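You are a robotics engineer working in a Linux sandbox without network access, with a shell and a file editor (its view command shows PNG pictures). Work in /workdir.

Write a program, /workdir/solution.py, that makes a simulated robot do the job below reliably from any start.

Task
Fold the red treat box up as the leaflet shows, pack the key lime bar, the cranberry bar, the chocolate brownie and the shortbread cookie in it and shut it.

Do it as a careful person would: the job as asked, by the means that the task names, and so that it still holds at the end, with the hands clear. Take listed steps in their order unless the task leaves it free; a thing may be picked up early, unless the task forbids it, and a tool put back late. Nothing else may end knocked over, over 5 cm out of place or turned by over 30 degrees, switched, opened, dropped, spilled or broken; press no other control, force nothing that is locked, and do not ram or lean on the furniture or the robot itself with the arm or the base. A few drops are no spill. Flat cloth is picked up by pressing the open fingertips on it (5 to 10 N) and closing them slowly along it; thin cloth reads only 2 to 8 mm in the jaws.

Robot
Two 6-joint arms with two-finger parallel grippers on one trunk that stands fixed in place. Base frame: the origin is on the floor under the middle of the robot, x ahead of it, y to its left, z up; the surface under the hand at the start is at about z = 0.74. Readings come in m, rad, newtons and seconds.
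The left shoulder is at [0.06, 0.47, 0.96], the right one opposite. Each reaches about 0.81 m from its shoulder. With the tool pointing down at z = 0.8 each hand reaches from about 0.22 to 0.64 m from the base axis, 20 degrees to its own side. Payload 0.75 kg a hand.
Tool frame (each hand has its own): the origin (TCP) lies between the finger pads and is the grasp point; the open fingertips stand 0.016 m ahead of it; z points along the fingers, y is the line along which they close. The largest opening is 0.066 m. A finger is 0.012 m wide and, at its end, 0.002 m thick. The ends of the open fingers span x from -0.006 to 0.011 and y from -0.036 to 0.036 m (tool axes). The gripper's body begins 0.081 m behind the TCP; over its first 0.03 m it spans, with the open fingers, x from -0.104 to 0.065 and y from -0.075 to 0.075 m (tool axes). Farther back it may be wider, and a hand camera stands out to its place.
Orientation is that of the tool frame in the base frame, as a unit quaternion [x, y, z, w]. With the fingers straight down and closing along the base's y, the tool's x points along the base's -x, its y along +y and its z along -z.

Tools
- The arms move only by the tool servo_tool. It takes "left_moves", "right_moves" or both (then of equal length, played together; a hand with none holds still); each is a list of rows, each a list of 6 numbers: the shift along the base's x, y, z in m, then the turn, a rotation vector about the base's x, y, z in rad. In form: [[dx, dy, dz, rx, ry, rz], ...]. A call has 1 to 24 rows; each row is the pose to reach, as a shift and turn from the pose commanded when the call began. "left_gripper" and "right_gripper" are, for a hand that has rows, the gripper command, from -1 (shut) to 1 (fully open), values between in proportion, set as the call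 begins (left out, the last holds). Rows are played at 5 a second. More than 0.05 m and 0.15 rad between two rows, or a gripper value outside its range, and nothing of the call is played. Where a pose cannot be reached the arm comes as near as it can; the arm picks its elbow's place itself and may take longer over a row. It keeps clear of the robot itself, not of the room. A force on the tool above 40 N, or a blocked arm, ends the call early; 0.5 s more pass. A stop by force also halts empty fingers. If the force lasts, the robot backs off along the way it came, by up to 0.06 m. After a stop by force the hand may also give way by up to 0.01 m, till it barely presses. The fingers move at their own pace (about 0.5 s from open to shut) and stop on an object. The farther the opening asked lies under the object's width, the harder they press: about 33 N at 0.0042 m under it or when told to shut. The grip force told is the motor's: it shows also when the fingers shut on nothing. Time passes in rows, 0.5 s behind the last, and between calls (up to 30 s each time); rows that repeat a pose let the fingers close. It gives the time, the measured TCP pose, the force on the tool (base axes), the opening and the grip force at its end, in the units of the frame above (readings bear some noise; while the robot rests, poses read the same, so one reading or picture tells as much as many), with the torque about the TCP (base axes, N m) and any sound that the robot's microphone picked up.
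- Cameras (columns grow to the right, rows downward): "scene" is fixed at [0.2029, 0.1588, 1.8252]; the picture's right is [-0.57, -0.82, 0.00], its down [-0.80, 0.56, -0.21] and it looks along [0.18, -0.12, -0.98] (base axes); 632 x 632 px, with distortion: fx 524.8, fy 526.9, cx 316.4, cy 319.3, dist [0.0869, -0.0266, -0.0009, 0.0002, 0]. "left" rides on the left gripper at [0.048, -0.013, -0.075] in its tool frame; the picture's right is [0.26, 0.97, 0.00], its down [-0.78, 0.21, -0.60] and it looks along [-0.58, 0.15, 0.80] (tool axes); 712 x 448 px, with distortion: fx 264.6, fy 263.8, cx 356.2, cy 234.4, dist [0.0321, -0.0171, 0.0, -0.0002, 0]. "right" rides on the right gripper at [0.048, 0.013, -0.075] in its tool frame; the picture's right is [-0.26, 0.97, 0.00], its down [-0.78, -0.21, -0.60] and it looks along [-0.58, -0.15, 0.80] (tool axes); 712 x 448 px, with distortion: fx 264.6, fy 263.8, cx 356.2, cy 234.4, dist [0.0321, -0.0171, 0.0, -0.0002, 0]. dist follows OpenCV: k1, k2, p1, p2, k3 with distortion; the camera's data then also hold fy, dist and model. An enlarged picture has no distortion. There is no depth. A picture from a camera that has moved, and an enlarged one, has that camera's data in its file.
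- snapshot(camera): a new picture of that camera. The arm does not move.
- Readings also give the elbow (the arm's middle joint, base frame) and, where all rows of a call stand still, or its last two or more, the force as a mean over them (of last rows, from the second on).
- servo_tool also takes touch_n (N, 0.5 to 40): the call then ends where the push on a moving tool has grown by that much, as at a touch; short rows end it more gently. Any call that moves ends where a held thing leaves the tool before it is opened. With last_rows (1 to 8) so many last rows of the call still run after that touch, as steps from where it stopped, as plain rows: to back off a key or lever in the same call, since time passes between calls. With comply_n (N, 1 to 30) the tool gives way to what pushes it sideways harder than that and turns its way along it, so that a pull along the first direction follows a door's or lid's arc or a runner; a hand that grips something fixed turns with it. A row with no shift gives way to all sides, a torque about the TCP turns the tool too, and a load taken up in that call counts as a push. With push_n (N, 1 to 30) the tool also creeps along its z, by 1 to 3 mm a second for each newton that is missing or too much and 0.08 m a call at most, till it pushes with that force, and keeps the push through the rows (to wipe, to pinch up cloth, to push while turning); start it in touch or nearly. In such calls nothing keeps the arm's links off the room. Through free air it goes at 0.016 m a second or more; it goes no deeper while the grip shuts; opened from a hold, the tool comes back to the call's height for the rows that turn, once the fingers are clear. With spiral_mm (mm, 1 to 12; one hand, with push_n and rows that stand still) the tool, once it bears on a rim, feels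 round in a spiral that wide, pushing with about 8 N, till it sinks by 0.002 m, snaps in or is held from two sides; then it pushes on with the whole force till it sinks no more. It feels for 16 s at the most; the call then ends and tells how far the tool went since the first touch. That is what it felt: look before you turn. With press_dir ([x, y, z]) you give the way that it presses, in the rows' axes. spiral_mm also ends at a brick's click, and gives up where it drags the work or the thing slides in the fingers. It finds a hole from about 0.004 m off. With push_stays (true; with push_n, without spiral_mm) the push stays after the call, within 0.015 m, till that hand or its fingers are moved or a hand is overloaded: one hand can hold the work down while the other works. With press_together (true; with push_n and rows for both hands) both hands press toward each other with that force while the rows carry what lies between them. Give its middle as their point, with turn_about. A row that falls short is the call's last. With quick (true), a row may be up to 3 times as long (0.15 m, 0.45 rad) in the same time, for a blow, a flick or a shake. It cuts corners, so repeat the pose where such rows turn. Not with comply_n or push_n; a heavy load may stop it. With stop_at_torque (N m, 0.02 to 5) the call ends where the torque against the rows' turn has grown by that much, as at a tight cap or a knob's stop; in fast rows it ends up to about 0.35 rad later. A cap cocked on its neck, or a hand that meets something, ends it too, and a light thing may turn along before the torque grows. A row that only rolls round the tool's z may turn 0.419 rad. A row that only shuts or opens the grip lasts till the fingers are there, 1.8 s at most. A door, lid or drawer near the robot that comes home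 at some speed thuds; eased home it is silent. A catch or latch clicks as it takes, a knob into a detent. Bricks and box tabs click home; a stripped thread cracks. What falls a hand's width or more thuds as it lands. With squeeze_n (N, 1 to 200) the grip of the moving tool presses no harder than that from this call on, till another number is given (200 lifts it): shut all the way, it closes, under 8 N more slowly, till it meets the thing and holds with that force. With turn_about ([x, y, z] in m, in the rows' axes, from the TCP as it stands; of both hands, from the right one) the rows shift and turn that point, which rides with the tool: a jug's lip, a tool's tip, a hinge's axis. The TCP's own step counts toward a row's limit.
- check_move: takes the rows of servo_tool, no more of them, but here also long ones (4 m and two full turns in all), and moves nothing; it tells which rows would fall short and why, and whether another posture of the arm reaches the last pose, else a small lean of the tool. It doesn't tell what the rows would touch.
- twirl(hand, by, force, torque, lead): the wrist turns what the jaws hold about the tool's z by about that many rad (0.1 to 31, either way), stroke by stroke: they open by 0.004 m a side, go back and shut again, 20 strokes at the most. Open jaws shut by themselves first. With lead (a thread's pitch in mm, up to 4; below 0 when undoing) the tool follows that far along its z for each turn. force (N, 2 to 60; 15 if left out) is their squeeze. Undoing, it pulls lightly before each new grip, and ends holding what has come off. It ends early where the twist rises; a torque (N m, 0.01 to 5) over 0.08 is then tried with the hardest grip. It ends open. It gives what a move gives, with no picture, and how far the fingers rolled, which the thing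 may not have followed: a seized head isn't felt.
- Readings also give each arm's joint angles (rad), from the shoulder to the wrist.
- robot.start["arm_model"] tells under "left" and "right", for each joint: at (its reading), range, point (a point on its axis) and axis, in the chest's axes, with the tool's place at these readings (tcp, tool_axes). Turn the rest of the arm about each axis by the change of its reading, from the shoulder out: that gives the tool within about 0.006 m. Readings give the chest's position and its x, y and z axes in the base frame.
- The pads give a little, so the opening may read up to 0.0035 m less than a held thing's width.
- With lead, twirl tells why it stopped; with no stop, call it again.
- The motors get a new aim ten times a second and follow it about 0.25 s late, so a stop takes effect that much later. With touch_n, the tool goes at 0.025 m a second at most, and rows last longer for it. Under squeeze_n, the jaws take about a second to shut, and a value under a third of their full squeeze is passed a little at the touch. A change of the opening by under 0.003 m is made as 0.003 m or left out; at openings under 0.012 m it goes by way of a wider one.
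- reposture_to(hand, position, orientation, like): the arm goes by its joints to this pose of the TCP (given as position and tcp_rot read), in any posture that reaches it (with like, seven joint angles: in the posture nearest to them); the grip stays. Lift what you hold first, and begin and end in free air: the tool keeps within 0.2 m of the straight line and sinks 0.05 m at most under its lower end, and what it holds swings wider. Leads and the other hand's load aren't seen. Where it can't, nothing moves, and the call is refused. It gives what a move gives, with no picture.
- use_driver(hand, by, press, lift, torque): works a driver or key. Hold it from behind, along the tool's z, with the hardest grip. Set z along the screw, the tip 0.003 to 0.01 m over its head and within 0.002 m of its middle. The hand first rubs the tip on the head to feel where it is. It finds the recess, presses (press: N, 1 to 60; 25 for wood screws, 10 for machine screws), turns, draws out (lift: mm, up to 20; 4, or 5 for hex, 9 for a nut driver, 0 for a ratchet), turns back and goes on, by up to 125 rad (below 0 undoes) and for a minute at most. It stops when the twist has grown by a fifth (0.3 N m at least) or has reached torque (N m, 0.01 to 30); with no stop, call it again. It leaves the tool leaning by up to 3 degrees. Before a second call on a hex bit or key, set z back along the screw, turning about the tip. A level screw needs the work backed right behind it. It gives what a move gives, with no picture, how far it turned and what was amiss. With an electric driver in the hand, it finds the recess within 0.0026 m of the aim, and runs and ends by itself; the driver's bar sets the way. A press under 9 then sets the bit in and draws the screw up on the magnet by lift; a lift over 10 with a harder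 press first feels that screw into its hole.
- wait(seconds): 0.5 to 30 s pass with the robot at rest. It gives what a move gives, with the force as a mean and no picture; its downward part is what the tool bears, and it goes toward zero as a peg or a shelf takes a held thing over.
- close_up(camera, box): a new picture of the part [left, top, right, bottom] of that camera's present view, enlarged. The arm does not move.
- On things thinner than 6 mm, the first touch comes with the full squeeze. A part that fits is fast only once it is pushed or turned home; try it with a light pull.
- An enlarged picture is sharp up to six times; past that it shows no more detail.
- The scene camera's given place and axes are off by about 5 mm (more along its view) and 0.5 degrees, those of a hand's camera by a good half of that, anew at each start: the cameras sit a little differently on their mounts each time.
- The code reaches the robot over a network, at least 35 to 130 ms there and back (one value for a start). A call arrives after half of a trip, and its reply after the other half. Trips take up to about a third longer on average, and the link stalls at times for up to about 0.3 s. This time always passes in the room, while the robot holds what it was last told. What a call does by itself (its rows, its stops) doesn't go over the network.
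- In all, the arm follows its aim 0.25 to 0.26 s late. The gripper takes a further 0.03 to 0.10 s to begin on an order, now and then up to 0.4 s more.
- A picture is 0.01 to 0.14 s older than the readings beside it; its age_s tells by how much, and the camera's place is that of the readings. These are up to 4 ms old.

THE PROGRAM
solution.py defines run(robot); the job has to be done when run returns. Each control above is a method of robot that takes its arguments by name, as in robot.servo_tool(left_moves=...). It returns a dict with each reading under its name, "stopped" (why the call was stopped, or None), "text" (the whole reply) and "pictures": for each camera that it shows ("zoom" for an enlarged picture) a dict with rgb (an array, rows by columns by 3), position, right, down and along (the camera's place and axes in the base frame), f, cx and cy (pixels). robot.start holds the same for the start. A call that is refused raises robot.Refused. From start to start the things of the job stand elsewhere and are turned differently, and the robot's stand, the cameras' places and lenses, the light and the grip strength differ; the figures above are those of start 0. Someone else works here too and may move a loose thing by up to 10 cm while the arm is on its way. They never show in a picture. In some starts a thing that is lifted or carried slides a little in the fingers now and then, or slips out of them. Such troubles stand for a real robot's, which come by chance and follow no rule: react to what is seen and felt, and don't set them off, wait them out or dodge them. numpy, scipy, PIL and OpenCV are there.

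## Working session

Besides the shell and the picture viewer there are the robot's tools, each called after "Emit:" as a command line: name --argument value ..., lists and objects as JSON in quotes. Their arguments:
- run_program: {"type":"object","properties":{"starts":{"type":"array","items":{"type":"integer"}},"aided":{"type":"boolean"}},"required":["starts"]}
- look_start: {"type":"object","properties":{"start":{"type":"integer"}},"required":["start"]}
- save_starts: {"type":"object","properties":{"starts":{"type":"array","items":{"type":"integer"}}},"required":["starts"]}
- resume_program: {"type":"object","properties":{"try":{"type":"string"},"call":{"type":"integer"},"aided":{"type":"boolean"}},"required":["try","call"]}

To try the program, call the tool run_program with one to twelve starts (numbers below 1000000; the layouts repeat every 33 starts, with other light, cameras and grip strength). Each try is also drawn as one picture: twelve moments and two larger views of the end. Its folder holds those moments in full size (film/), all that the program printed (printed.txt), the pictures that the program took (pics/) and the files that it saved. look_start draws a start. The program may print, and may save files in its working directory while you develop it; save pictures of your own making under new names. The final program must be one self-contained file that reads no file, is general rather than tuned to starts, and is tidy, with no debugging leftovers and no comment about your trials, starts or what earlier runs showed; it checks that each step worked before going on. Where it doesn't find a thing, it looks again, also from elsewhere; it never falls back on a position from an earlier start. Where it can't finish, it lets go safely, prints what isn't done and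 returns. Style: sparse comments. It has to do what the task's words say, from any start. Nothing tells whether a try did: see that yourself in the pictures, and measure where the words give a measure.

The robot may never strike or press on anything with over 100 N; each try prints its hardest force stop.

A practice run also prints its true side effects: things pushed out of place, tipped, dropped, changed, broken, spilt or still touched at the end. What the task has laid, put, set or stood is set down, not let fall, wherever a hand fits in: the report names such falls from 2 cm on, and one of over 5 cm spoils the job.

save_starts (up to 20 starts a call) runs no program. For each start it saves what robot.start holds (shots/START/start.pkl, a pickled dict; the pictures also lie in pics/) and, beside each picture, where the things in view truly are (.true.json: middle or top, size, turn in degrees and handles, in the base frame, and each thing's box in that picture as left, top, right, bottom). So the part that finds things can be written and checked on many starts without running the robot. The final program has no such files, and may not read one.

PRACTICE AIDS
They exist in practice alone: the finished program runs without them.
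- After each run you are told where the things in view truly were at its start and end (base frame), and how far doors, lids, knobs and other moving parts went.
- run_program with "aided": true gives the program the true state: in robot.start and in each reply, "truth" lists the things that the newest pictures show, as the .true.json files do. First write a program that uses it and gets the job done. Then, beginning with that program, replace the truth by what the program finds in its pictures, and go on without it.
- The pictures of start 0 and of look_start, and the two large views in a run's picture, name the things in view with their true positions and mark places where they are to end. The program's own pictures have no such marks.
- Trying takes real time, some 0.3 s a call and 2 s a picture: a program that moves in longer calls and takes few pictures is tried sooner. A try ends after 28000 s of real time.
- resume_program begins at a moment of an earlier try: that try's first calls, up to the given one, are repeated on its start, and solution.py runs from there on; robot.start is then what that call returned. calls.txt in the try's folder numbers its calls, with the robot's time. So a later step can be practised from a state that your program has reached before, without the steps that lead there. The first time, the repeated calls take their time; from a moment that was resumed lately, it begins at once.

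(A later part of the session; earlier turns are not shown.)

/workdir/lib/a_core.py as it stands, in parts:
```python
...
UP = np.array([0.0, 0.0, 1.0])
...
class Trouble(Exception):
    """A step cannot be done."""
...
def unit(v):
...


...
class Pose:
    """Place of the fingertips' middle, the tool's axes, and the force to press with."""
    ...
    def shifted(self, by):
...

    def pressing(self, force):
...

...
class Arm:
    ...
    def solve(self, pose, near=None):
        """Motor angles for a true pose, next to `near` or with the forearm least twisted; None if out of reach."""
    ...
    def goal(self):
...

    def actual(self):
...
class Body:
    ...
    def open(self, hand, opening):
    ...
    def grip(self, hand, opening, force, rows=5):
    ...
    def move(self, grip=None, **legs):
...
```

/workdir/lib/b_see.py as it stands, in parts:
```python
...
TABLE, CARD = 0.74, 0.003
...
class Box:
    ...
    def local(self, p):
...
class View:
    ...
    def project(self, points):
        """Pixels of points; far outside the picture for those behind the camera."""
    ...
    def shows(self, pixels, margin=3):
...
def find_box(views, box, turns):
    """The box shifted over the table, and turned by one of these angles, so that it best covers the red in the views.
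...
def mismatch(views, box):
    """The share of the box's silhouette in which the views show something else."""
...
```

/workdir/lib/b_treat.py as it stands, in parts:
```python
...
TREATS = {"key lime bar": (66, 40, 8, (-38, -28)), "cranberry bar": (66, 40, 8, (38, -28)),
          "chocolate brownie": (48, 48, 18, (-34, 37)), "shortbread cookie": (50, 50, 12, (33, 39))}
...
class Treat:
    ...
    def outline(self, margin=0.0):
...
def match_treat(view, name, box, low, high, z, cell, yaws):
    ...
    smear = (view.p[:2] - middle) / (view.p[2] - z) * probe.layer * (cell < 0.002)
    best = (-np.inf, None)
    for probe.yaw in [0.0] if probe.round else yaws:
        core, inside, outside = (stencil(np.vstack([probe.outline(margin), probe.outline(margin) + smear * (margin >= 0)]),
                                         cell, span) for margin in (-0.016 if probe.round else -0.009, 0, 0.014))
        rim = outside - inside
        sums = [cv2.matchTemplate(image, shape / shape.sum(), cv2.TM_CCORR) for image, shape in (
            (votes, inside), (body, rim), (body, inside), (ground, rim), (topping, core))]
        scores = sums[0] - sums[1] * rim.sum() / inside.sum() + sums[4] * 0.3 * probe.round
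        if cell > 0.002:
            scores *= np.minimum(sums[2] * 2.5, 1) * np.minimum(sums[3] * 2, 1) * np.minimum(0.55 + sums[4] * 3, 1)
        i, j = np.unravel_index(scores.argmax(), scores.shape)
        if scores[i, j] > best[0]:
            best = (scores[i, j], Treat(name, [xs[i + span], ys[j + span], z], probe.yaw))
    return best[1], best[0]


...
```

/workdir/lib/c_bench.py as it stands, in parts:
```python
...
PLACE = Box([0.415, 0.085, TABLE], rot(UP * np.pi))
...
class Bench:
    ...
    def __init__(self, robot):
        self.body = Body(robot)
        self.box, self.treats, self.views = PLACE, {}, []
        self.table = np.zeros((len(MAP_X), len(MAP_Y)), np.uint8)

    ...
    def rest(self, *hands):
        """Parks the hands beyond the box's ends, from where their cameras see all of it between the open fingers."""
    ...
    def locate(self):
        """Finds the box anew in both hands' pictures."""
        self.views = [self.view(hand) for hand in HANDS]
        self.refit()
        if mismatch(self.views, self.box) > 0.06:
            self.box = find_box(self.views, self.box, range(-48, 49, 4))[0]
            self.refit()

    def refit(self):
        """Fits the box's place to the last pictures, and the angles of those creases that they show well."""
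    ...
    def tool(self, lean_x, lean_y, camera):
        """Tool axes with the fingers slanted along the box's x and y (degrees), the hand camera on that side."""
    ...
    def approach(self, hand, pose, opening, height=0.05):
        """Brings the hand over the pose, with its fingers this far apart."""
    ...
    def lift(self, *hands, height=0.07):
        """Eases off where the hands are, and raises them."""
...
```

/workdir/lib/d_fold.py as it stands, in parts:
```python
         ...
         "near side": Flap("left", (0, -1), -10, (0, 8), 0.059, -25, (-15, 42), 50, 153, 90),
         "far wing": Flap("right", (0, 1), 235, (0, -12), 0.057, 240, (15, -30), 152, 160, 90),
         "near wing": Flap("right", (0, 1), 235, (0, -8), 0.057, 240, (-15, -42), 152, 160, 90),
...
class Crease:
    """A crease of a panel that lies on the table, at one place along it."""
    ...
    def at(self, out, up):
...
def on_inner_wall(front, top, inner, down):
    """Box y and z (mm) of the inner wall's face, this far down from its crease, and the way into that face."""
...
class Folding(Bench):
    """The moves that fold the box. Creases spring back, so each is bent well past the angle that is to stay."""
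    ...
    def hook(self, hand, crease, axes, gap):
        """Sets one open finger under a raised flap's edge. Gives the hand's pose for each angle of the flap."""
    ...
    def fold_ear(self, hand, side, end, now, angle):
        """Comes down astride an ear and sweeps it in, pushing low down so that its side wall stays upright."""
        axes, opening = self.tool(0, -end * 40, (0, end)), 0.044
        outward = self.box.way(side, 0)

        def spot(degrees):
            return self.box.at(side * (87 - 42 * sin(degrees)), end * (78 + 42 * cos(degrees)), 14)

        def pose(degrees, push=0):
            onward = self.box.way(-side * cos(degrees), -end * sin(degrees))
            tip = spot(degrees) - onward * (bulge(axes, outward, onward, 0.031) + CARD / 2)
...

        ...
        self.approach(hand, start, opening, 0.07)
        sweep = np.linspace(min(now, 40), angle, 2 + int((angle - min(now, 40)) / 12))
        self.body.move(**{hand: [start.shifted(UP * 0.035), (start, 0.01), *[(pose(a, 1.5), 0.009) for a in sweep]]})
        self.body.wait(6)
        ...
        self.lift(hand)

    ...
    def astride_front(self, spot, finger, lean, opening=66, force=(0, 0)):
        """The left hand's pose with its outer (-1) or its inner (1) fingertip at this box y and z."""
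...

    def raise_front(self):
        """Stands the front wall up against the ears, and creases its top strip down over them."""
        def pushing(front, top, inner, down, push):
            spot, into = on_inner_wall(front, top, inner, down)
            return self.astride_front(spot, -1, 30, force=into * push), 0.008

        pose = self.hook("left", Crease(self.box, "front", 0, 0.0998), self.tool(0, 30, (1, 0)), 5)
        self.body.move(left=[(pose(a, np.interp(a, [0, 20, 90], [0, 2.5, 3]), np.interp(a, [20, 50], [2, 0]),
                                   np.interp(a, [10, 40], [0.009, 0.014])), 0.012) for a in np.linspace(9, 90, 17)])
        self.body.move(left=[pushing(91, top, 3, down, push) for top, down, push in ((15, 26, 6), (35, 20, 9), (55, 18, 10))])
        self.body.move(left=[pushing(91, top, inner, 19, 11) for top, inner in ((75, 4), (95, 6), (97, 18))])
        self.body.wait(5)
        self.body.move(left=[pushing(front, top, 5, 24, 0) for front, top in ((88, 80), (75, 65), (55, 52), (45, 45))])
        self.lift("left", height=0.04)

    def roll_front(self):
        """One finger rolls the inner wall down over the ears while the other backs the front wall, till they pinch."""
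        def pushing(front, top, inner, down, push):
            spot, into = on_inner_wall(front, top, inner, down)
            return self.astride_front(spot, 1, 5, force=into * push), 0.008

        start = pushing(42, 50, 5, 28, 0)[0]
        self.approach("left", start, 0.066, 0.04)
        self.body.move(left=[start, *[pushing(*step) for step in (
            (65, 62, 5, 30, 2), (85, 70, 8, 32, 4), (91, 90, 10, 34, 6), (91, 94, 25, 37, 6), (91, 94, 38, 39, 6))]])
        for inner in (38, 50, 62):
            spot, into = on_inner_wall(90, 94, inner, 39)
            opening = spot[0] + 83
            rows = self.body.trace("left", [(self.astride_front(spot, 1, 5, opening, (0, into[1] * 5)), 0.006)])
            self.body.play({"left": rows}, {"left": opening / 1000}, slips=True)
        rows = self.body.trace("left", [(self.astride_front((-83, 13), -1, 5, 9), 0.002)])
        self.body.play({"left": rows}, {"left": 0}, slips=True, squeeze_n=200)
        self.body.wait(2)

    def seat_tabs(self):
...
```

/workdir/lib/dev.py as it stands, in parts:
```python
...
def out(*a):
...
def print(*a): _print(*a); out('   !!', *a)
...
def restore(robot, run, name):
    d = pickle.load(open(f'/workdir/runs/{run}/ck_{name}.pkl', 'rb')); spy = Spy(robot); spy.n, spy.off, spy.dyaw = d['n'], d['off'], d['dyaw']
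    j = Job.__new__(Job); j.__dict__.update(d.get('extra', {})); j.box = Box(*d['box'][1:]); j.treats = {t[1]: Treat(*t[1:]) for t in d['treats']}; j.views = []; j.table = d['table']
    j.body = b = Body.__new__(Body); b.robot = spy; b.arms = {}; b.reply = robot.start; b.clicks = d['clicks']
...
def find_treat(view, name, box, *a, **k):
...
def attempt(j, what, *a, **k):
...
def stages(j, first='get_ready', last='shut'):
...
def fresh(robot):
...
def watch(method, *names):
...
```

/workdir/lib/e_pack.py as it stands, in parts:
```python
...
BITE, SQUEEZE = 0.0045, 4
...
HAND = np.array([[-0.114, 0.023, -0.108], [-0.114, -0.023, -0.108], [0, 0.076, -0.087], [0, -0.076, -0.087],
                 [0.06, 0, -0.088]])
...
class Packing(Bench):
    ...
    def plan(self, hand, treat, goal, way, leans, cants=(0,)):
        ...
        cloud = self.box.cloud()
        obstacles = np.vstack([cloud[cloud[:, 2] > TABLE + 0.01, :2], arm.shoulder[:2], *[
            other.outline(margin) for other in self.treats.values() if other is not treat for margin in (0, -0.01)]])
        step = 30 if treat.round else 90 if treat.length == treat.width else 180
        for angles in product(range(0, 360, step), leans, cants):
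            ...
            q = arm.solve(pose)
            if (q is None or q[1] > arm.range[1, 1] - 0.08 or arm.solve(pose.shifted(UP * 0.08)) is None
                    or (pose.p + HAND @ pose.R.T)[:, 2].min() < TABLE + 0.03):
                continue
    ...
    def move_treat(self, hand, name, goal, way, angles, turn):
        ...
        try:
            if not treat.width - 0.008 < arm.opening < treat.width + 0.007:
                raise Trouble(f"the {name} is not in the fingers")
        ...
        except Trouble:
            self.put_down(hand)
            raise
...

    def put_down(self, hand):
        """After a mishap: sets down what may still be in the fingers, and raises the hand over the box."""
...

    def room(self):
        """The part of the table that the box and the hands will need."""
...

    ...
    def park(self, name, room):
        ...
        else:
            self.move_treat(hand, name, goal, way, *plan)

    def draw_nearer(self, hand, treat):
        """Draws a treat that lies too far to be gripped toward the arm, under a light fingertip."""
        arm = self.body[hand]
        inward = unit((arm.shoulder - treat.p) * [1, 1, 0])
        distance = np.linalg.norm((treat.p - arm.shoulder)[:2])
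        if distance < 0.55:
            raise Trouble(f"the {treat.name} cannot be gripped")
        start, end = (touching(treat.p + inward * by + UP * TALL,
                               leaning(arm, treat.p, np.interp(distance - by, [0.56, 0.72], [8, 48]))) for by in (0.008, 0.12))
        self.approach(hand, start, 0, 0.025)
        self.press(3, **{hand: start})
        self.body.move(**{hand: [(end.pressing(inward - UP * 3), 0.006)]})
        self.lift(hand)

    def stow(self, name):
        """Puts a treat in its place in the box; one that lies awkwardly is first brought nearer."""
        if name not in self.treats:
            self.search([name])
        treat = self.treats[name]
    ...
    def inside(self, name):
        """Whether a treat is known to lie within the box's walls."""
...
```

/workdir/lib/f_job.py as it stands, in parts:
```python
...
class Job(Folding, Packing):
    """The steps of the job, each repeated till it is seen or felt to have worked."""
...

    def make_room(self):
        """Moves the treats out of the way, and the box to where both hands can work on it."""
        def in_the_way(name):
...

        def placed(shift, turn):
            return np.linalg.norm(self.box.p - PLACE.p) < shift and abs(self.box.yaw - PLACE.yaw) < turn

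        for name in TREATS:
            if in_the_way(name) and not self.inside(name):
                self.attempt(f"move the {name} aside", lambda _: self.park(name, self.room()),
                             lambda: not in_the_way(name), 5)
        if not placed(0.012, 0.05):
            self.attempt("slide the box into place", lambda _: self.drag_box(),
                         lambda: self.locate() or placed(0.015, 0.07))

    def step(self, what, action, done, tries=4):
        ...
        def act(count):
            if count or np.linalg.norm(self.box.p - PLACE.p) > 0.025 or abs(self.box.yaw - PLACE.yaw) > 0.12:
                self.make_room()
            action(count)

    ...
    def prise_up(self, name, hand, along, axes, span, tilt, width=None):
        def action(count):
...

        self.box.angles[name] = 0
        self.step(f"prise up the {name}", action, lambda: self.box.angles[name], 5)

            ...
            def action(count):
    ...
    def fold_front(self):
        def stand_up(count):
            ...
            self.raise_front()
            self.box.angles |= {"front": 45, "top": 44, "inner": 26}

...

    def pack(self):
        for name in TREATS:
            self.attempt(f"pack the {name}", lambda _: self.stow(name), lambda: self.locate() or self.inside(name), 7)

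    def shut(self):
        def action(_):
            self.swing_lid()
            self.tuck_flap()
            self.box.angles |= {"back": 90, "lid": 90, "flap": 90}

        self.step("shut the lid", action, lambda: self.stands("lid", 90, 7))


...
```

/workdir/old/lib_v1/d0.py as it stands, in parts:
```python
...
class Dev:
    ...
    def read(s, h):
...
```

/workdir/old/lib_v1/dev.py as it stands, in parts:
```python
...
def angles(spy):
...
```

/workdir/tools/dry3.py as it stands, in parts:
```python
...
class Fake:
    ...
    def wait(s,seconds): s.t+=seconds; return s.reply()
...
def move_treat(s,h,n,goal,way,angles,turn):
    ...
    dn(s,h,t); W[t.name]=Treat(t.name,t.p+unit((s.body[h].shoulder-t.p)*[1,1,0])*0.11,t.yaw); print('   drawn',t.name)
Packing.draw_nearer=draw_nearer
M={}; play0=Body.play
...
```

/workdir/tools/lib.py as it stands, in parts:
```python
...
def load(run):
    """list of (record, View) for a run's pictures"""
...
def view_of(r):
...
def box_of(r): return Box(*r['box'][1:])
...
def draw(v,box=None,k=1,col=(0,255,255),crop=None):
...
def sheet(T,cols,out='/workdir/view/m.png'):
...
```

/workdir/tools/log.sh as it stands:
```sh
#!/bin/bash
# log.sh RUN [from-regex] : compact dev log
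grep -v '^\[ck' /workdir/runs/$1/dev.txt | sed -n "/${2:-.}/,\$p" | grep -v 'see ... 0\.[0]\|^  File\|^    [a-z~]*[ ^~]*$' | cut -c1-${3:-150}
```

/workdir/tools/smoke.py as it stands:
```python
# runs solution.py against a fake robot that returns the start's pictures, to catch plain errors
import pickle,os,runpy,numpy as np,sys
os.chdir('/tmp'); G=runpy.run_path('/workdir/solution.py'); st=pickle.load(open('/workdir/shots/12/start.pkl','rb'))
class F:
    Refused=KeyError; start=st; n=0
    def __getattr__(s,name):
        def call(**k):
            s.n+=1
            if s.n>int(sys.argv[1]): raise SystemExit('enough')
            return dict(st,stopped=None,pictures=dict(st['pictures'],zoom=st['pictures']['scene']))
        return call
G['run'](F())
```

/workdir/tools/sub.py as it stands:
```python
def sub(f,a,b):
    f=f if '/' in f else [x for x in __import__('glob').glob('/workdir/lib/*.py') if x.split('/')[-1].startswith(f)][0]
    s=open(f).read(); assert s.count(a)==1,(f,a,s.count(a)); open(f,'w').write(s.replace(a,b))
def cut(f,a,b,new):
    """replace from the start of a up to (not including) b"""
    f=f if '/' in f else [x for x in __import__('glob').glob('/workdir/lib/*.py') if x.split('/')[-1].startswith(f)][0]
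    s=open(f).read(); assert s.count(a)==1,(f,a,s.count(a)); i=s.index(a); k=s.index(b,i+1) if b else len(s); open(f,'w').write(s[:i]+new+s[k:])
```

View /workdir/view/m.png

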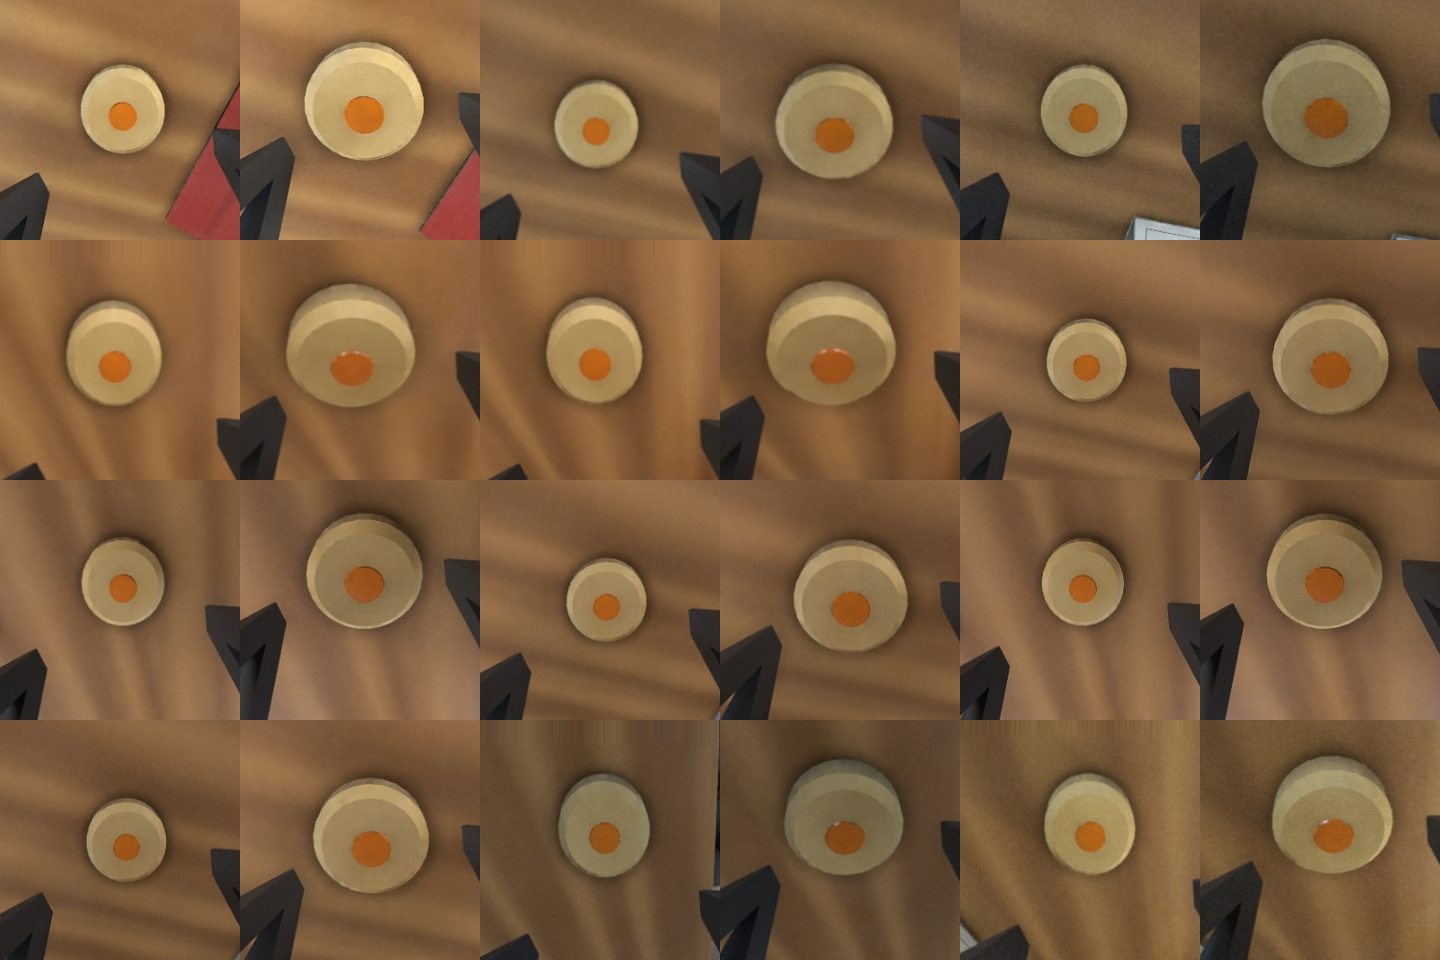

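```bash
cd /workdir && ls runs/056_start5 | grep -v '^ck_' | head -20; grep -h '!!' runs/05[3-6]_start*/dev.txt | sed 's/[0-9.]\+//g' | sort | uniq -c | sort -rn | cut -c1-170; tools/log.sh 056_start5 "PACK THE CRA" 150 | head -16; tools/log.sh 056_start5 "SHUT THE" 170 | sed 's/\[[^]]*\] \[[^]]*\] e/e/' | tail -22
```

```text
calls.txt
dev.txt
film
film.png
log.pkl
pics
printed.txt
solution.py
views.pkl
      4    !! STOPPED fold_front could not lock the front wall's tabs
      3    !! move the shortbread cookie aside: the right hand cannot reach [  -   ]
      3    !! fold the ears in: the right hand cannot reach [  -  ]
      2    !! the left hand is held up: stopped (left hand): the held thing left the tool; the commanded pose is now the measured one
      2    !! move the shortbread cookie aside: the shortbread cookie is no longer there
      1    !! pack the shortbread cookie: stopped in row  (right hand): the held thing left the tool; the commanded pose is now the measured one
      1    !! lock the front wall's tabs: stopped in row  (right hand): the force on the tool passed its limit at  N (the readings are from after the stop); the commanded
      1    !! fold the far wing up: the right hand cannot reach [  -   ]
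      1    !! STOPPED get_ready could not move the shortbread cookie aside
c476 t830 PACK THE CRANBERRY BAR
    plan left cra [0.673 0.211] -> [0.387 0.111] None
    plan left cra [0.673 0.211] -> [0.57 0.27] ((180, 30, 10), 54)
    c478 see cra 0.54 [0.672 0.211]  err[ 3. -3.] 1
    c480 see cra 0.73 [0.674 0.209]  err[ 5. -5.] 1
    c482 grip w40.8 g5.9
   c490 t853 box(-10,0,2.3) mm0.076 [96,91] ns=90 nfe=90 front=89 top=94 inner=85 flap=66 nw=86 fw=101 err(-1,-0,0.0)
    plan left cra [0.57 0.27] -> [0.386 0.111] ((0, 0, 0), -66)
    c492 see cra 0.63 [0.564 0.27 ]  err[ 5. -2.] -0
    c494 see cra 0.64 [0.563 0.271]  err[ 4. -1.] -0
    c496 grip w39.4 g4.8
   c503 t877 box(-9,1,2.3) mm0.082 [96,92] nfe=90 front=89 top=94 inner=85 flap=66 nw=86 fw=101 err(-1,-0,-0.0)
c503 t877 PACK THE CHOCOLATE BROWNIE
    plan left cho [0.649 0.366] -> [0.46  0.049] ((270, 8, 0), -73)
    c505 see cho 0.71 [0.649 0.366]  err[ 7. -2.] -1
    c507 see cho 0.70 [0.651 0.366]  err[ 9. -2.] -1
c535 t933 SHUT THE LID
   c538 swing_lid l w0.0 g23.9 e [ 3. -0. -3.] F [-2.  1. 12.] back=39.2 lid=nan flap=66.4 nw=nan fw=nan box(-0,-1,-0.2)
   c543 swing_lid r w0.0 g25.2 e [ 3. -1. -2.] F [8. 8. 2.] back=90.0 lid=5.9 flap=66.4 nw=86.4 fw=100.7 box(-0,-1,-0.2)
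   c545 swing_lid r w0.0 g26.2 e [ 2. -1. -3.] F [ 9. 10.  3.] back=90.5 lid=54.6 flap=66.4 nw=87.5 fw=100.7 box(-0,-2,-0.2)
   c547 swing_lid l w0.0 g24.1 e [-1. -2. -0.] F [-7.  3. -6.] back=90.5 lid=54.8 flap=66.4 nw=87.5 fw=100.7 box(1,-2,-0.2)
   c549 tuck_flap l w25.0 g0.0 e [ 0. -1. -2.] F [-2.  1.  4.] back=90.5 lid=58.2 flap=68.4 nw=87.5 fw=100.7 box(1,-2,-0.2)
   c551 tuck_flap r w0.0 g25.8 e [ 2. -0. -2.] F [8. 6. 4.] back=90.5 lid=58.5 flap=69.3 nw=87.5 fw=100.7 box(1,-2,-0.2)
   c553 tuck_flap l w25.0 g0.0 e [ 1. -1. -2.] F [ 8. -7.  0.] back=89.6 lid=58.1 flap=72.8 nw=87.5 fw=100.7 box(1,-2,-0.2)
   c555 tuck_flap l w25.2 g0.3 e [ 0. -1.  0.] F [-7.  3. -1.] back=89.6 lid=79.7 flap=95.6 nw=87.7 fw=100.7 box(3,-4,0.8)
   c557 tuck_flap l w25.0 g0.6 e [ 2.  1. -1.] F [ 9. -8.  2.] back=89.1 lid=81.3 flap=94.6 nw=87.7 fw=100.7 box(3,-4,0.8)
   c559 tuck_flap l w25.0 g0.0 e [-1. -1. -2.] F [ 5. -7.  2.] back=88.8 lid=91.7 flap=88.2 nw=nan fw=100.7 box(3,-4,0.8)
   c562 tuck_flap l w25.0 g0.1 e [-1. -0. -3.] F [ 5. -5.  3.] back=88.6 lid=92.0 flap=87.9 nw=nan fw=100.7 box(3,-4,0.8)
   c565 tuck_flap r w0.0 g26.2 e [-1.  2. -1.] F [-9. -5. -6.] back=88.0 lid=92.6 flap=87.2 nw=nan fw=100.6 box(3,-4,0.8)
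   c568 tuck_flap l w25.0 g0.1 e [ 0.  1. -1.] F [ 0. -0. -5.] back=87.5 lid=93.1 flap=86.5 nw=nan fw=100.6 box(3,-4,0.8)
   c571 tuck_flap r w0.0 g25.4 e [-2.  0. -0.] F [-8. -5. -5.] back=87.5 lid=93.1 flap=86.5 nw=87.8 fw=100.6 box(3,-4,0.8)
   c578 t984 box(-2,-1,2.3) mm0.117 [97,92] ns=90 fs=90 front=89 top=94 inner=85 lid=93 flap=86 fw=101 err(-1,-0,0.0)
    gauge lid 105
```

```bash
cd /workdir && python3 - <<'E'
import pickle,numpy as np,re,glob
for s in (1,4,5,7,10):
    L=pickle.load(open(f'runs/056_start{s}/log.pkl','rb')); txt=open(f'runs/056_start{s}/dev.txt').read()
    marks=[(int(a),b) for a,b in re.findall(r'^c(\d+) t\d+ ([A-Z][A-Z \']+)$',txt,re.M)]+[(len(L),'')]
    o=[]
    for (a,n),(b,_) in zip(marks,marks[1:]):
        F=[[np.linalg.norm(l[2][h+'_force']) for h in ('left','right')] for l in L[a:b] if 'left_force' in l[2]]
        if F and np.max(F)>24: o.append(''.join(w[0] for w in n.split())+':%d/%d'%tuple(np.max(F,0)))
    print(s,' '.join(o))
E
grep -B3 -A3 "passed its limit" runs/05[3-6]_start*/dev.txt | cut -c1-200 | head -12
```

```text
1 PUTFS:32/9 PUTNS:30/3 FTFSU:20/26 FTNSU:19/25 FTEI:11/27 FTEI:26/16 PUTI:29/25 LTFWT:18/27 PUTFW:6/34 PUTNW:3/31 FTFWU:24/8 STBIP:25/16 PUTF:5/30 FTFU:24/11
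4 PUTFS:31/1 STBIP:32/13 STBIP:31/12 PUTNS:31/1 FTFSU:20/25 FTNSU:17/26 FTEI:9/27 FTEI:26/17 PUTI:31/25 LTFWT:19/25 PUTFW:5/33 STBIP:14/30 PUTNW:1/29 FTFWU:25/15 FTNWU:26/10 PUTF:4/28 FTFU:25/12
5 PUTFS:34/8 PUTNS:31/1 FTFSU:20/27 FTNSU:17/26 FTEI:10/25 STBIP:27/18 PUTI:32/24 LTFWT:20/26 PUTFW:7/28 PUTNW:2/30 FTFWU:25/17 PUTF:5/30 FTFU:26/14
7 PUTFS:32/5 PUTNS:34/1 FTFSU:18/27 FTNSU:23/26 FTEI:9/25 PUTI:30/29 LTFWT:20/28 STBIP:32/32 STBIP:12/25
10 PUTFS:30/4 PUTNS:29/2 FTFSU:18/27 FTNSU:18/27 FTEI:8/27 PUTI:29/25 LTFWT:21/26 STBIP:29/32 STBIP:19/26
runs/055_start13/dev.txt-    gauge front 57
runs/055_start13/dev.txt-[ck 245: call 245]
runs/055_start13/dev.txt-c245 t446 LOCK THE FRONT WALL'S TABS
runs/055_start13/dev.txt:   c251 t459  stopped in row 2 (right hand): the force on the tool passed its limit at 40 N (the readings are from after the stop); the commanded pose is now the measured one
runs/055_start13/dev.txt:   !! lock the front wall's tabs: stopped in row 2 (right hand): the force on the tool passed its limit at 40 N (the readings are from after the stop); the commanded pose is n
runs/055_start13/dev.txt-   c259 t470 box(-24,-13,3.8) mm0.035 [89,87] ns=84 nfe=83 ffe=83 front=50 top=14 inner=62 err(-1,0,0.2)
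runs/055_start13/dev.txt-[ck 259: call 259]
runs/055_start13/dev.txt-c259 t470 SLIDE THE BOX INTO PLACE
```

```bash
cd /workdir
python3 - <<'E'
exec(open('tools/sub.py').read())
cut('d_','    def raise_front(self):','        for inner in (38, 50, 62):','''    def raise_front(self):
        """Stands the front wall up against the ears, and creases its top strip down over them. The fingertip
        draws the inner wall taut as it pushes; otherwise the inner wall's crease would give instead."""
        def pushing(front, top, down, push):
            spot, into = on_inner_wall(front, top, 14, down)
            return self.astride_front(spot, -1, 30, force=into * push), 0.008

        pose = self.hook("left", Crease(self.box, "front", 0, 0.0998), self.tool(0, 30, (1, 0)), 5)
        self.body.move(left=[(pose(a, np.interp(a, [0, 20, 90], [0, 2.5, 3]), np.interp(a, [20, 50], [2, 0]),
                                   np.interp(a, [10, 40], [0.009, 0.014])), 0.012) for a in np.linspace(9, 90, 17)])
        self.body.move(left=[pushing(82, 8, 25, 2), pushing(82, 8, 10, 2), pushing(84, 8, 12, 3)])
        self.body.move(left=[pushing(91, top, down, push) for top, down, push in ((12, 14, 6), (32, 17, 8), (52, 20, 9))])
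        self.body.move(left=[pushing(91, top, down, 9) for top, down in ((72, 23), (88, 25), (100, 26))])
        self.body.wait(5)
        self.body.move(left=[pushing(front, top, 26, 0) for front, top in ((88, 80), (75, 62), (55, 48), (45, 40))])
        self.lift("left", height=0.04)

    def roll_front(self):
        """One finger rolls the inner wall down over the ears while the other backs the front wall, till they pinch."""
        def pushing(front, top, inner, down, push):
            spot, into = on_inner_wall(front, top, inner, down)
            return self.astride_front(spot, 1, 5, force=into * push)

        if self.box.angles["inner"] < 45:
            opening, way = 66, [pushing(*step) for step in ((42, 50, 5, 28, 0), (65, 62, 5, 30, 2), (85, 70, 8, 32, 4),
                                                            (91, 90, 10, 34, 6), (91, 94, 25, 37, 6), (91, 94, 38, 39, 6))]
        else:
            # An inner wall that has been rolled before lies on the ears till the front wall is upright.
            opening, way = 45, [self.astride_front((y, z), -1, lean, 45, (push, 0)) for y, z, lean, push in (
                (-135, 22, 45, 0), (-108, 30, 45, 1), (-96, 38, 42, 2), (-83, 41, 40, 3), (-83, 32, 22, 3), (-83, 17, 5, 3))]
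        self.approach("left", way[0], opening / 1000, 0.04)
        self.body.move(left=[way[0], *[(pose, 0.008) for pose in way[1:]]])
        self.box.angles |= {"front": 51, "top": 55, "inner": 65}
''')
sub('f_','''self.box.angles |= {"front": 45, "top": 44, "inner": 26}''','''self.box.angles |= {"front": 45, "top": 55, "inner": 15}''')
sub('f_','lambda: self.box.angles[name], 5)','lambda: self.box.angles[name], 8)')
sub('d_','''        sweep = np.linspace(min(now, 40), angle, 2 + int((angle - min(now, 40)) / 12))
''','''        first = np.clip(now, -10, 40)
        sweep = np.linspace(first, angle, 2 + int((angle - first) / 12))
''')
sub('f_','''            if count or np.linalg.norm(self.box.p - PLACE.p) > 0.025 or abs(self.box.yaw - PLACE.yaw) > 0.12:
                self.make_room()''','''            if (count or not self.in_place(0.019, 0.12)) and self.box.angles["lid"] < 20:
                self.make_room()''')
sub('f_','''        def placed(shift, turn):
            return np.linalg.norm(self.box.p - PLACE.p) < shift and abs(self.box.yaw - PLACE.yaw) < turn

''','')
sub('f_','''        if not placed(0.012, 0.05):''','''        if not self.in_place(0.012, 0.05):''')
sub('f_','''self.locate() or placed(0.015, 0.07))''','''self.locate() or self.in_place(0.015, 0.07))''')
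sub('f_','''    def make_room(self):''','''    def in_place(self, shift, turn):
        return np.linalg.norm(self.box.p - PLACE.p) < shift and abs(self.box.yaw - PLACE.yaw) < turn

    def make_room(self):''')
sub('c_','''        if mismatch(self.views, self.box) > 0.06:
            self.box = find_box(self.views, self.box, range(-48, 49, 4))[0]
            self.refit()
''','''        nearby, doubt = self.box, mismatch(self.views, self.box)
        if doubt > 0.06:
            self.box = find_box(self.views, self.box, range(-48, 49, 4))[0]
            self.refit()
            if mismatch(self.views, self.box) > doubt - 0.01:
                self.box = nearby
''')
# planner margin
sub('e_','''            if (q is None or q[1] > arm.range[1, 1] - 0.08 or arm.solve(pose.shifted(UP * 0.08)) is None
                    or (pose.p + HAND @ pose.R.T)[:, 2].min() < TABLE + 0.03):''','''            if (q is None or q[1] > arm.range[1, 1] - 0.08 or (pose.p + HAND @ pose.R.T)[:, 2].min() < TABLE + 0.03
                    or any(arm.solve(pose.shifted(by)) is None for by in (UP * 0.08, margin))):''')
sub('e_','''        step = 30 if treat.round else''','''        margin = unit((treat.p - arm.shoulder) * [1, 1, 0]) * 0.01
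        step = 30 if treat.round else''')
sub('e_','''other.outline(margin) for other in self.treats.values() if other is not treat for margin in (0, -0.01)]])''','''other.outline(wider) for other in self.treats.values() if other is not treat for wider in (0, -0.01)]])''')
sub('e_','treat.width - 0.008 < arm.opening','treat.width - 0.012 < arm.opening')
sub('b_t','''        scores = sums[0] - sums[1] * rim.sum() / inside.sum() + sums[4] * 0.3 * probe.round
        if cell > 0.002:
            scores *= np.minimum(sums[2] * 2.5, 1) * np.minimum(sums[3] * 2, 1) * np.minimum(0.55 + sums[4] * 3, 1)
''','''        scores = sums[0] - sums[1] * rim.sum() / inside.sum()
        if cell > 0.002:
            scores *= np.minimum(sums[2] * 2.5, 1) * np.minimum(sums[3] * 2, 1) * np.minimum(0.55 + sums[4] * 3, 1)
        if probe.round:
            # In shadow the cookie is as dark as the wood, but its dot of jam still shows.
            around = cv2.matchTemplate(topping, (inside - core) / (inside - core).sum(), cv2.TM_CCORR)
            scores = np.maximum(scores, 0) * 0.6 + (sums[4] - 3 * around) * 0.8
''')
E
cat > /tmp/ck2.py <<'E'
exec(open('/workdir/tools/lib.py').read())
import collections
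S=collections.defaultdict(list)
for run in sorted(glob.glob('runs/05[56]_start*')):
    run=run.split('/')[1]
    try: R=load(run)
    except Exception as e: continue
    for r in R:
        if r['who'] not in('move_treat','search','look_inside'): continue
        t=r['truth'].get('shortbread cookie'); v=view_of(r); b=box_of(r)
        if r['who']=='move_treat':
            if not t: continue
            p=np.array(t['centre'])+r['off']
            if np.linalg.norm(p-r['p'])>0.2: continue
            tr,s=find_treat(v,'shortbread cookie',b,p)
        elif r['who']=='look_inside': tr,s=find_treat(v,'shortbread cookie',b,b.p,0.075,0.743)
        else: tr,s=find_treat(v,'shortbread cookie',b)
        e=np.linalg.norm((tr.p-t['centre']-r['off'])[:2])*1000 if t else 999
        S[r['who'],e<25].append(f'{s:.2f}'+(f'/{e:.0f}' if e<25 else '*' if t else ''))
for k,v in S.items(): print(k,' '.join(v))
E
python3 /tmp/ck2.py
```

```text
('search', np.False_) 0.01* 0.01* 0.01* 0.02* 0.01* 0.02* 0.01* 0.01* 0.01* 0.30* 0.01* 0.02* 0.01* 0.01* 0.02* 0.02* 0.02* 0.02* 0.02* 0.01* 0.41* 0.01* 0.00* 0.34* 0.01* 0.02* 0.01*
('search', np.True_) 0.60/5 0.54/2 0.58/6 0.42/5 0.43/2 0.37/2 0.02/11 0.40/5 0.03/10 0.41/4 0.03/10 0.36/5 0.52/6
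('move_treat', np.True_) 0.63/2 0.54/2 0.68/8 0.64/8 0.64/2 0.59/2 0.68/4 0.46/5 0.67/3 0.44/4 0.58/5 0.54/6 0.53/8 0.40/8 0.58/5 0.56/6 0.53/8 0.40/8 0.59/5 0.56/6 0.65/2 0.61/1 0.63/5 0.56/5 0.65/5 0.59/5
('look_inside', np.True_) 0.49/3 0.41/4 0.41/3
```

```bash
cd /workdir && cat > /tmp/ck3.py <<'E'
exec(open('/workdir/tools/lib.py').read())
T=[]
for run in sorted(glob.glob('runs/05[56]_start*')):
    run=run.split('/')[1]
    try: R=load(run)
    except Exception as e: continue
    for r in R:
        if r['who']!='search': continue
        t=r['truth'].get('shortbread cookie'); v=view_of(r); b=box_of(r)
        tr,s=find_treat(v,'shortbread cookie',b)
        e=np.linalg.norm((tr.p-t['centre']-r['off'])[:2])*1000 if t else 999
        if (e>25 and s>0.1) or (e<25 and s<0.1):
            print(run,r['n'],r['camera'],s,tr.p,t['centre'],t['n']); im=draw(v); px=v.project(tr.p+[0,0,0.018]); cv2.circle(im,tuple(int(x) for x in px),25,(255,255,0),1); T.append(cv2.resize(im,None,fx=0.66,fy=0.66,interpolation=cv2.INTER_AREA))
sheet(T,3)
E
python3 /tmp/ck3.py
```

```text
056_start1 58 left 0.29575315 [0.684 0.444 0.74 ] [0.547, -0.317, 0.749] 58
056_start16 60 left 0.02233672 [ 0.602 -0.212  0.74 ] [0.597, -0.221, 0.749] 60
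056_start16 80 left 0.025265511 [ 0.599 -0.212  0.74 ] [0.597, -0.221, 0.749] 80
056_start16 100 left 0.025483102 [ 0.599 -0.212  0.74 ] [0.597, -0.221, 0.749] 100
056_start4 60 left 0.4094835 [0.488 0.401 0.74 ] [0.336, -0.368, 0.749] 60
056_start5 61 left 0.3390128 [0.637 0.422 0.74 ] [0.515, -0.324, 0.749] 61
```

View /workdir/view/m.png

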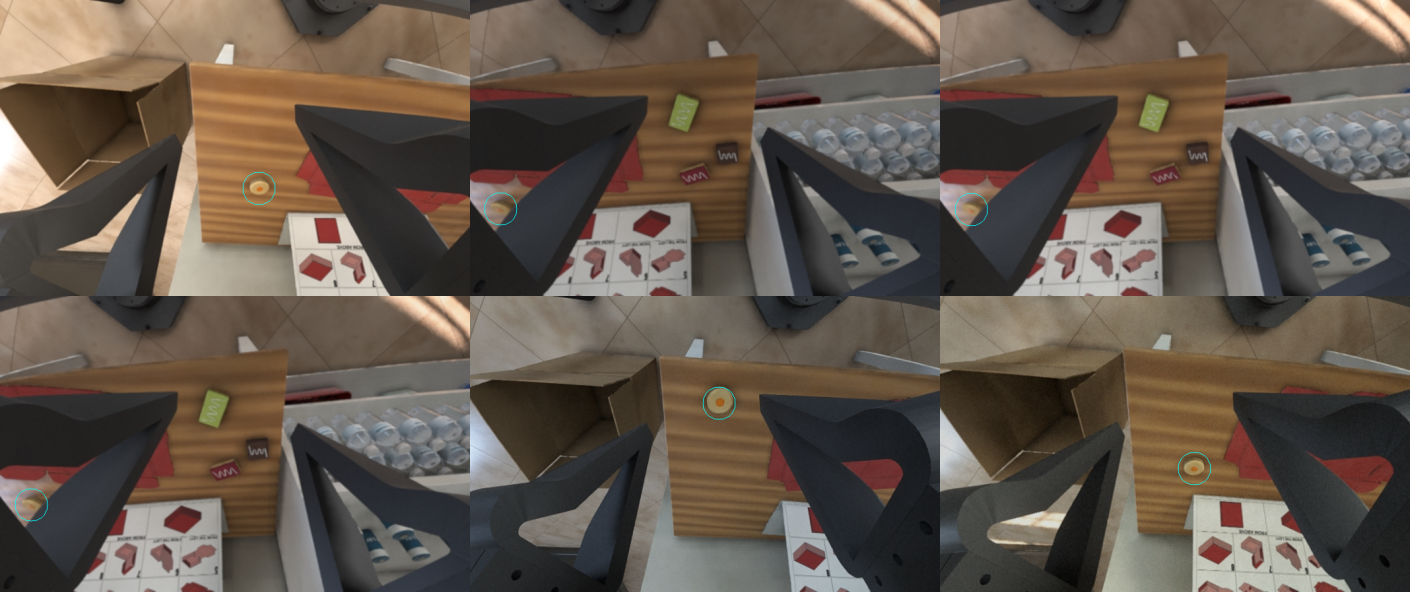

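```bash
cd /workdir && python3 - <<'E'
exec(open('tools/sub.py').read())
sub('b_t','(sums[4] - 3 * around) * 0.8','sums[4] - 3 * around')
cut('e_','    def put_down(self, hand):','    def room(self):','''    def put_back(self, hand, poses):
        """After a mishap: takes what may still be in the fingers back along its way, and raises the hand."""
        arm = self.body[hand]
        self.body.grip(hand, 0, SQUEEZE, 8)
        if arm.opening > 0.025:
            reached = np.argmin([np.linalg.norm(pose.p - arm.actual().p) for pose in poses])
            self.body.move(**{hand: [*poses[reached:0:-1], (poses[0], 0.005)]})
        self.body.open(hand, 0.064)
        here = arm.actual()
        self.body.move(**{hand: [here.shifted(UP * np.clip(TABLE + 0.09 - here.p[2], 0.03, 0.08))]})

''')
sub('e_','self.put_down(hand)','self.put_back(hand, [grasp, *poses[:-1]])')
cut('e_','''            self.move_treat(hand, name, goal, way, *plan)

    def look_inside''','','''            self.move_treat(hand, name, goal, way, *plan)
            self.packed.add(name)

    def look_inside(self):
        """Sees from above whether the packed treats lie in the box, and forgets those that do not."""
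        unseen = set(self.packed)
        for y, lean in ((-45, 12), (-20, 5), (-70, 28)):
            if unseen:
                self.approach("left", Pose(self.box.at(0, y, 130), self.tool(0, lean, (0, -1))), 0.066, 0)
                view = self.view("left")
            for name in sorted(unseen):
                treat, score = find_treat(view, name, self.box, self.box.p, 0.075, TABLE + CARD)
                if score > 0.1 and np.all(abs(self.box.local(treat.p)[:2]) < [70, 62]):
                    self.treats[name] = treat
                    unseen.remove(name)
        for name in unseen:
            self.packed.remove(name)
            del self.treats[name]
        self.rest("left")
''')
sub('c_','self.box, self.treats, self.views = PLACE, {}, []','self.box, self.treats, self.packed, self.views = PLACE, {}, set(), []')
sub('f_','if in_the_way(name) and not self.inside(name):','if name not in self.packed and in_the_way(name):')
cut('f_','    def pack(self):','    def shut(self):','''    def pack(self):
        for _ in range(3):
            for name in TREATS:
                if name not in self.packed:
                    self.attempt(f"pack the {name}", lambda _: self.stow(name),
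                                 lambda: self.locate() or name in self.packed, 8)
            self.look_inside()
            if len(self.packed) == len(TREATS):
                return
        raise Trouble("not all the treats are seen in the box")

''')
sub('/workdir/lib/dev.py',"j = Job.__new__(Job); j.__dict__.update","j = Job.__new__(Job); j.packed = set(); j.__dict__.update")
E
cat > exp/full.py <<'E'
for m in ('raise_front', 'roll_front'): watch(m, 'front', 'top', 'inner', 'near side', 'far side')
for m in ('swing_lid', 'tuck_flap'): watch(m, 'back', 'lid', 'flap', 'near wing', 'far wing')
if os.getcwd().endswith(('start2', 'start9')):
    _seat = Folding.seat_tabs; SAB = [1]
    def seat_tabs(j):
        if not SAB: return _seat(j)
        SAB.clear(); out('   SABOTAGE'); j.body.move(left=[j.body["left"].goal().pressing((0, 0, 0))]); j.body.open("left", 0.066); j.lift("left", height=0.09)
    Folding.seat_tabs = seat_tabs
def run(robot): stages(fresh(robot))
E
sed -i 's/^Packing.draw_nearer=draw_nearer/Packing.draw_nearer=draw_nearer\nif os.environ.get("OFF"):\n    db=Folding.drag_box; x,y,a=eval(os.environ["OFF"]); Job.in_place=lambda s,*k:getattr(s,"dragged",0)\n    def drag(s): db(s); s.dragged=1; s.box=Box(PLACE.at(x,y),rot(UP*np.radians(a))@PLACE.R,s.box.angles)\n    Folding.drag_box=drag\nif os.environ.get("RETRY"):\n    rf=Folding.roll_front; Folding.roll_front=lambda s:(rf(s),s.seat_tabs(),s.rest("left"),rf(s))/' tools/dry3.py
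./mk exp/full.py && python3 tools/smoke.py 30; (RETRY=1 python3 tools/dry3.py 16 2>&1 | cut -c1-260) & for o in "-19,0,6" "-12,-12,7" "-12,12,7" "15,0,-6"; do (OFF=$o python3 tools/dry3.py 7 2>&1 | grep -i "reach\|trouble\|error" | sort | uniq | sed "s/^/$o: /" | cut -c1-200) & done; wait
```

```text
-19,0,6: fold the far wing up: the right hand cannot reach [ 0.556 -0.143  0.75 ]
-12,-12,7: fold the far wing up: the right hand cannot reach [ 0.553 -0.129  0.75 ]
   move right sho [ 0.597 -0.221] [ 0.57 -0.28] (0, 10, 0) 5
16 get_ready 118s platform=16[calibrate<<lambda>] q4=9[press<drag_box]
16 fold_sides 118s platform=6[hook<overfold]
16 fold_ears 99s 
16 fold_front 135s hands=28[lift<seat_tabs]
16 fold_lid 181s platform=18[hook<overfold]
16 fold_back 54s 
   move left key [0.355 0.351] [0.453 0.113] (180, 0, 0) -63
   move left cra [0.52  0.352] [0.377 0.113] (0, 0, 0) -17
   move left cho [0.462 0.434] [0.449 0.048] (180, 0, 0) -1
   move right sho [ 0.57 -0.28] [0.382 0.046] (60, 15, 0) 10
16 pack 96s 
16 shut 47s box=0[tuck_flap<action]
-12,12,7: fold the far wing up: the right hand cannot reach [ 0.553 -0.153  0.792]enough
```

```bash
cd /workdir && sed -i 's/240, (15, -30), 152/240, (15, -38), 152/' lib/d_fold.py; for o in "-19,0,6" "-12,-12,7" "-12,12,7" "-15,0,4" "0,19,-6" "0,-19,-6" "19,0,6"; do (OFF=$o python3 tools/dry3.py 7 2>&1 | grep -i "reach\|trouble\|error" | sort | uniq | sed "s/^/$o: /" | cut -c1-200) & done; wait; python3 tools/dry3.py 7 | cut -c1-200; nproc
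```

```text
-12,-12,7: fold the far wing up: the right hand cannot reach [ 0.553 -0.129  0.793]
-19,0,6: fold the far wing up: the right hand cannot reach [ 0.556 -0.143  0.765]
0,19,-6: fold the far side up: the left hand cannot reach [0.527 0.084 0.766]
-12,12,7: fold the far wing up: the right hand cannot reach [ 0.553 -0.153  0.765]
   move right sho [ 0.436 -0.264] [ 0.39 -0.34] (0, 0, 0) -4
7 get_ready 106s lim=4[calibrate<<lambda>] platform=17[calibrate<<lambda>]
7 fold_sides 118s platform=6[hook<overfold]
7 fold_ears 99s 
7 fold_front 111s hands=28[lift<seat_tabs]
7 fold_lid 181s platform=18[hook<overfold]
7 fold_back 54s 
   move left key [0.52  0.416] [0.453 0.113] (180, 0, 0) -39
   move left cra [0.354 0.374] [0.377 0.113] (180, 0, 0) 29
   move left cho [0.538 0.507] [0.449 0.048] (270, 0, 0) -63
   move right sho [ 0.39 -0.34] [0.382 0.046] (30, 15, 0) 38
7 pack 98s shelf=-23[approach<move_treat]
7 shut 47s box=0[tuck_flap<action]
2
```

```bash
cd /workdir && sed -i 's/240, (15, -38), 152/240, (15, -32), 152/' lib/d_fold.py && python3 - <<'E'
exec(open('tools/sub.py').read())
sub('f_','def make_room(self):','def make_room(self, slack=0.012):')
sub('f_','if not self.in_place(0.012, 0.05):','if not self.in_place(slack, slack * 4):')
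sub('f_','''                self.make_room()
            action(count)''','''                self.make_room(0.012 if count < 2 else 0.007)
            action(count)''')
E
./mk exp/full.py && python3 tools/smoke.py 30
```

```text
enough
```

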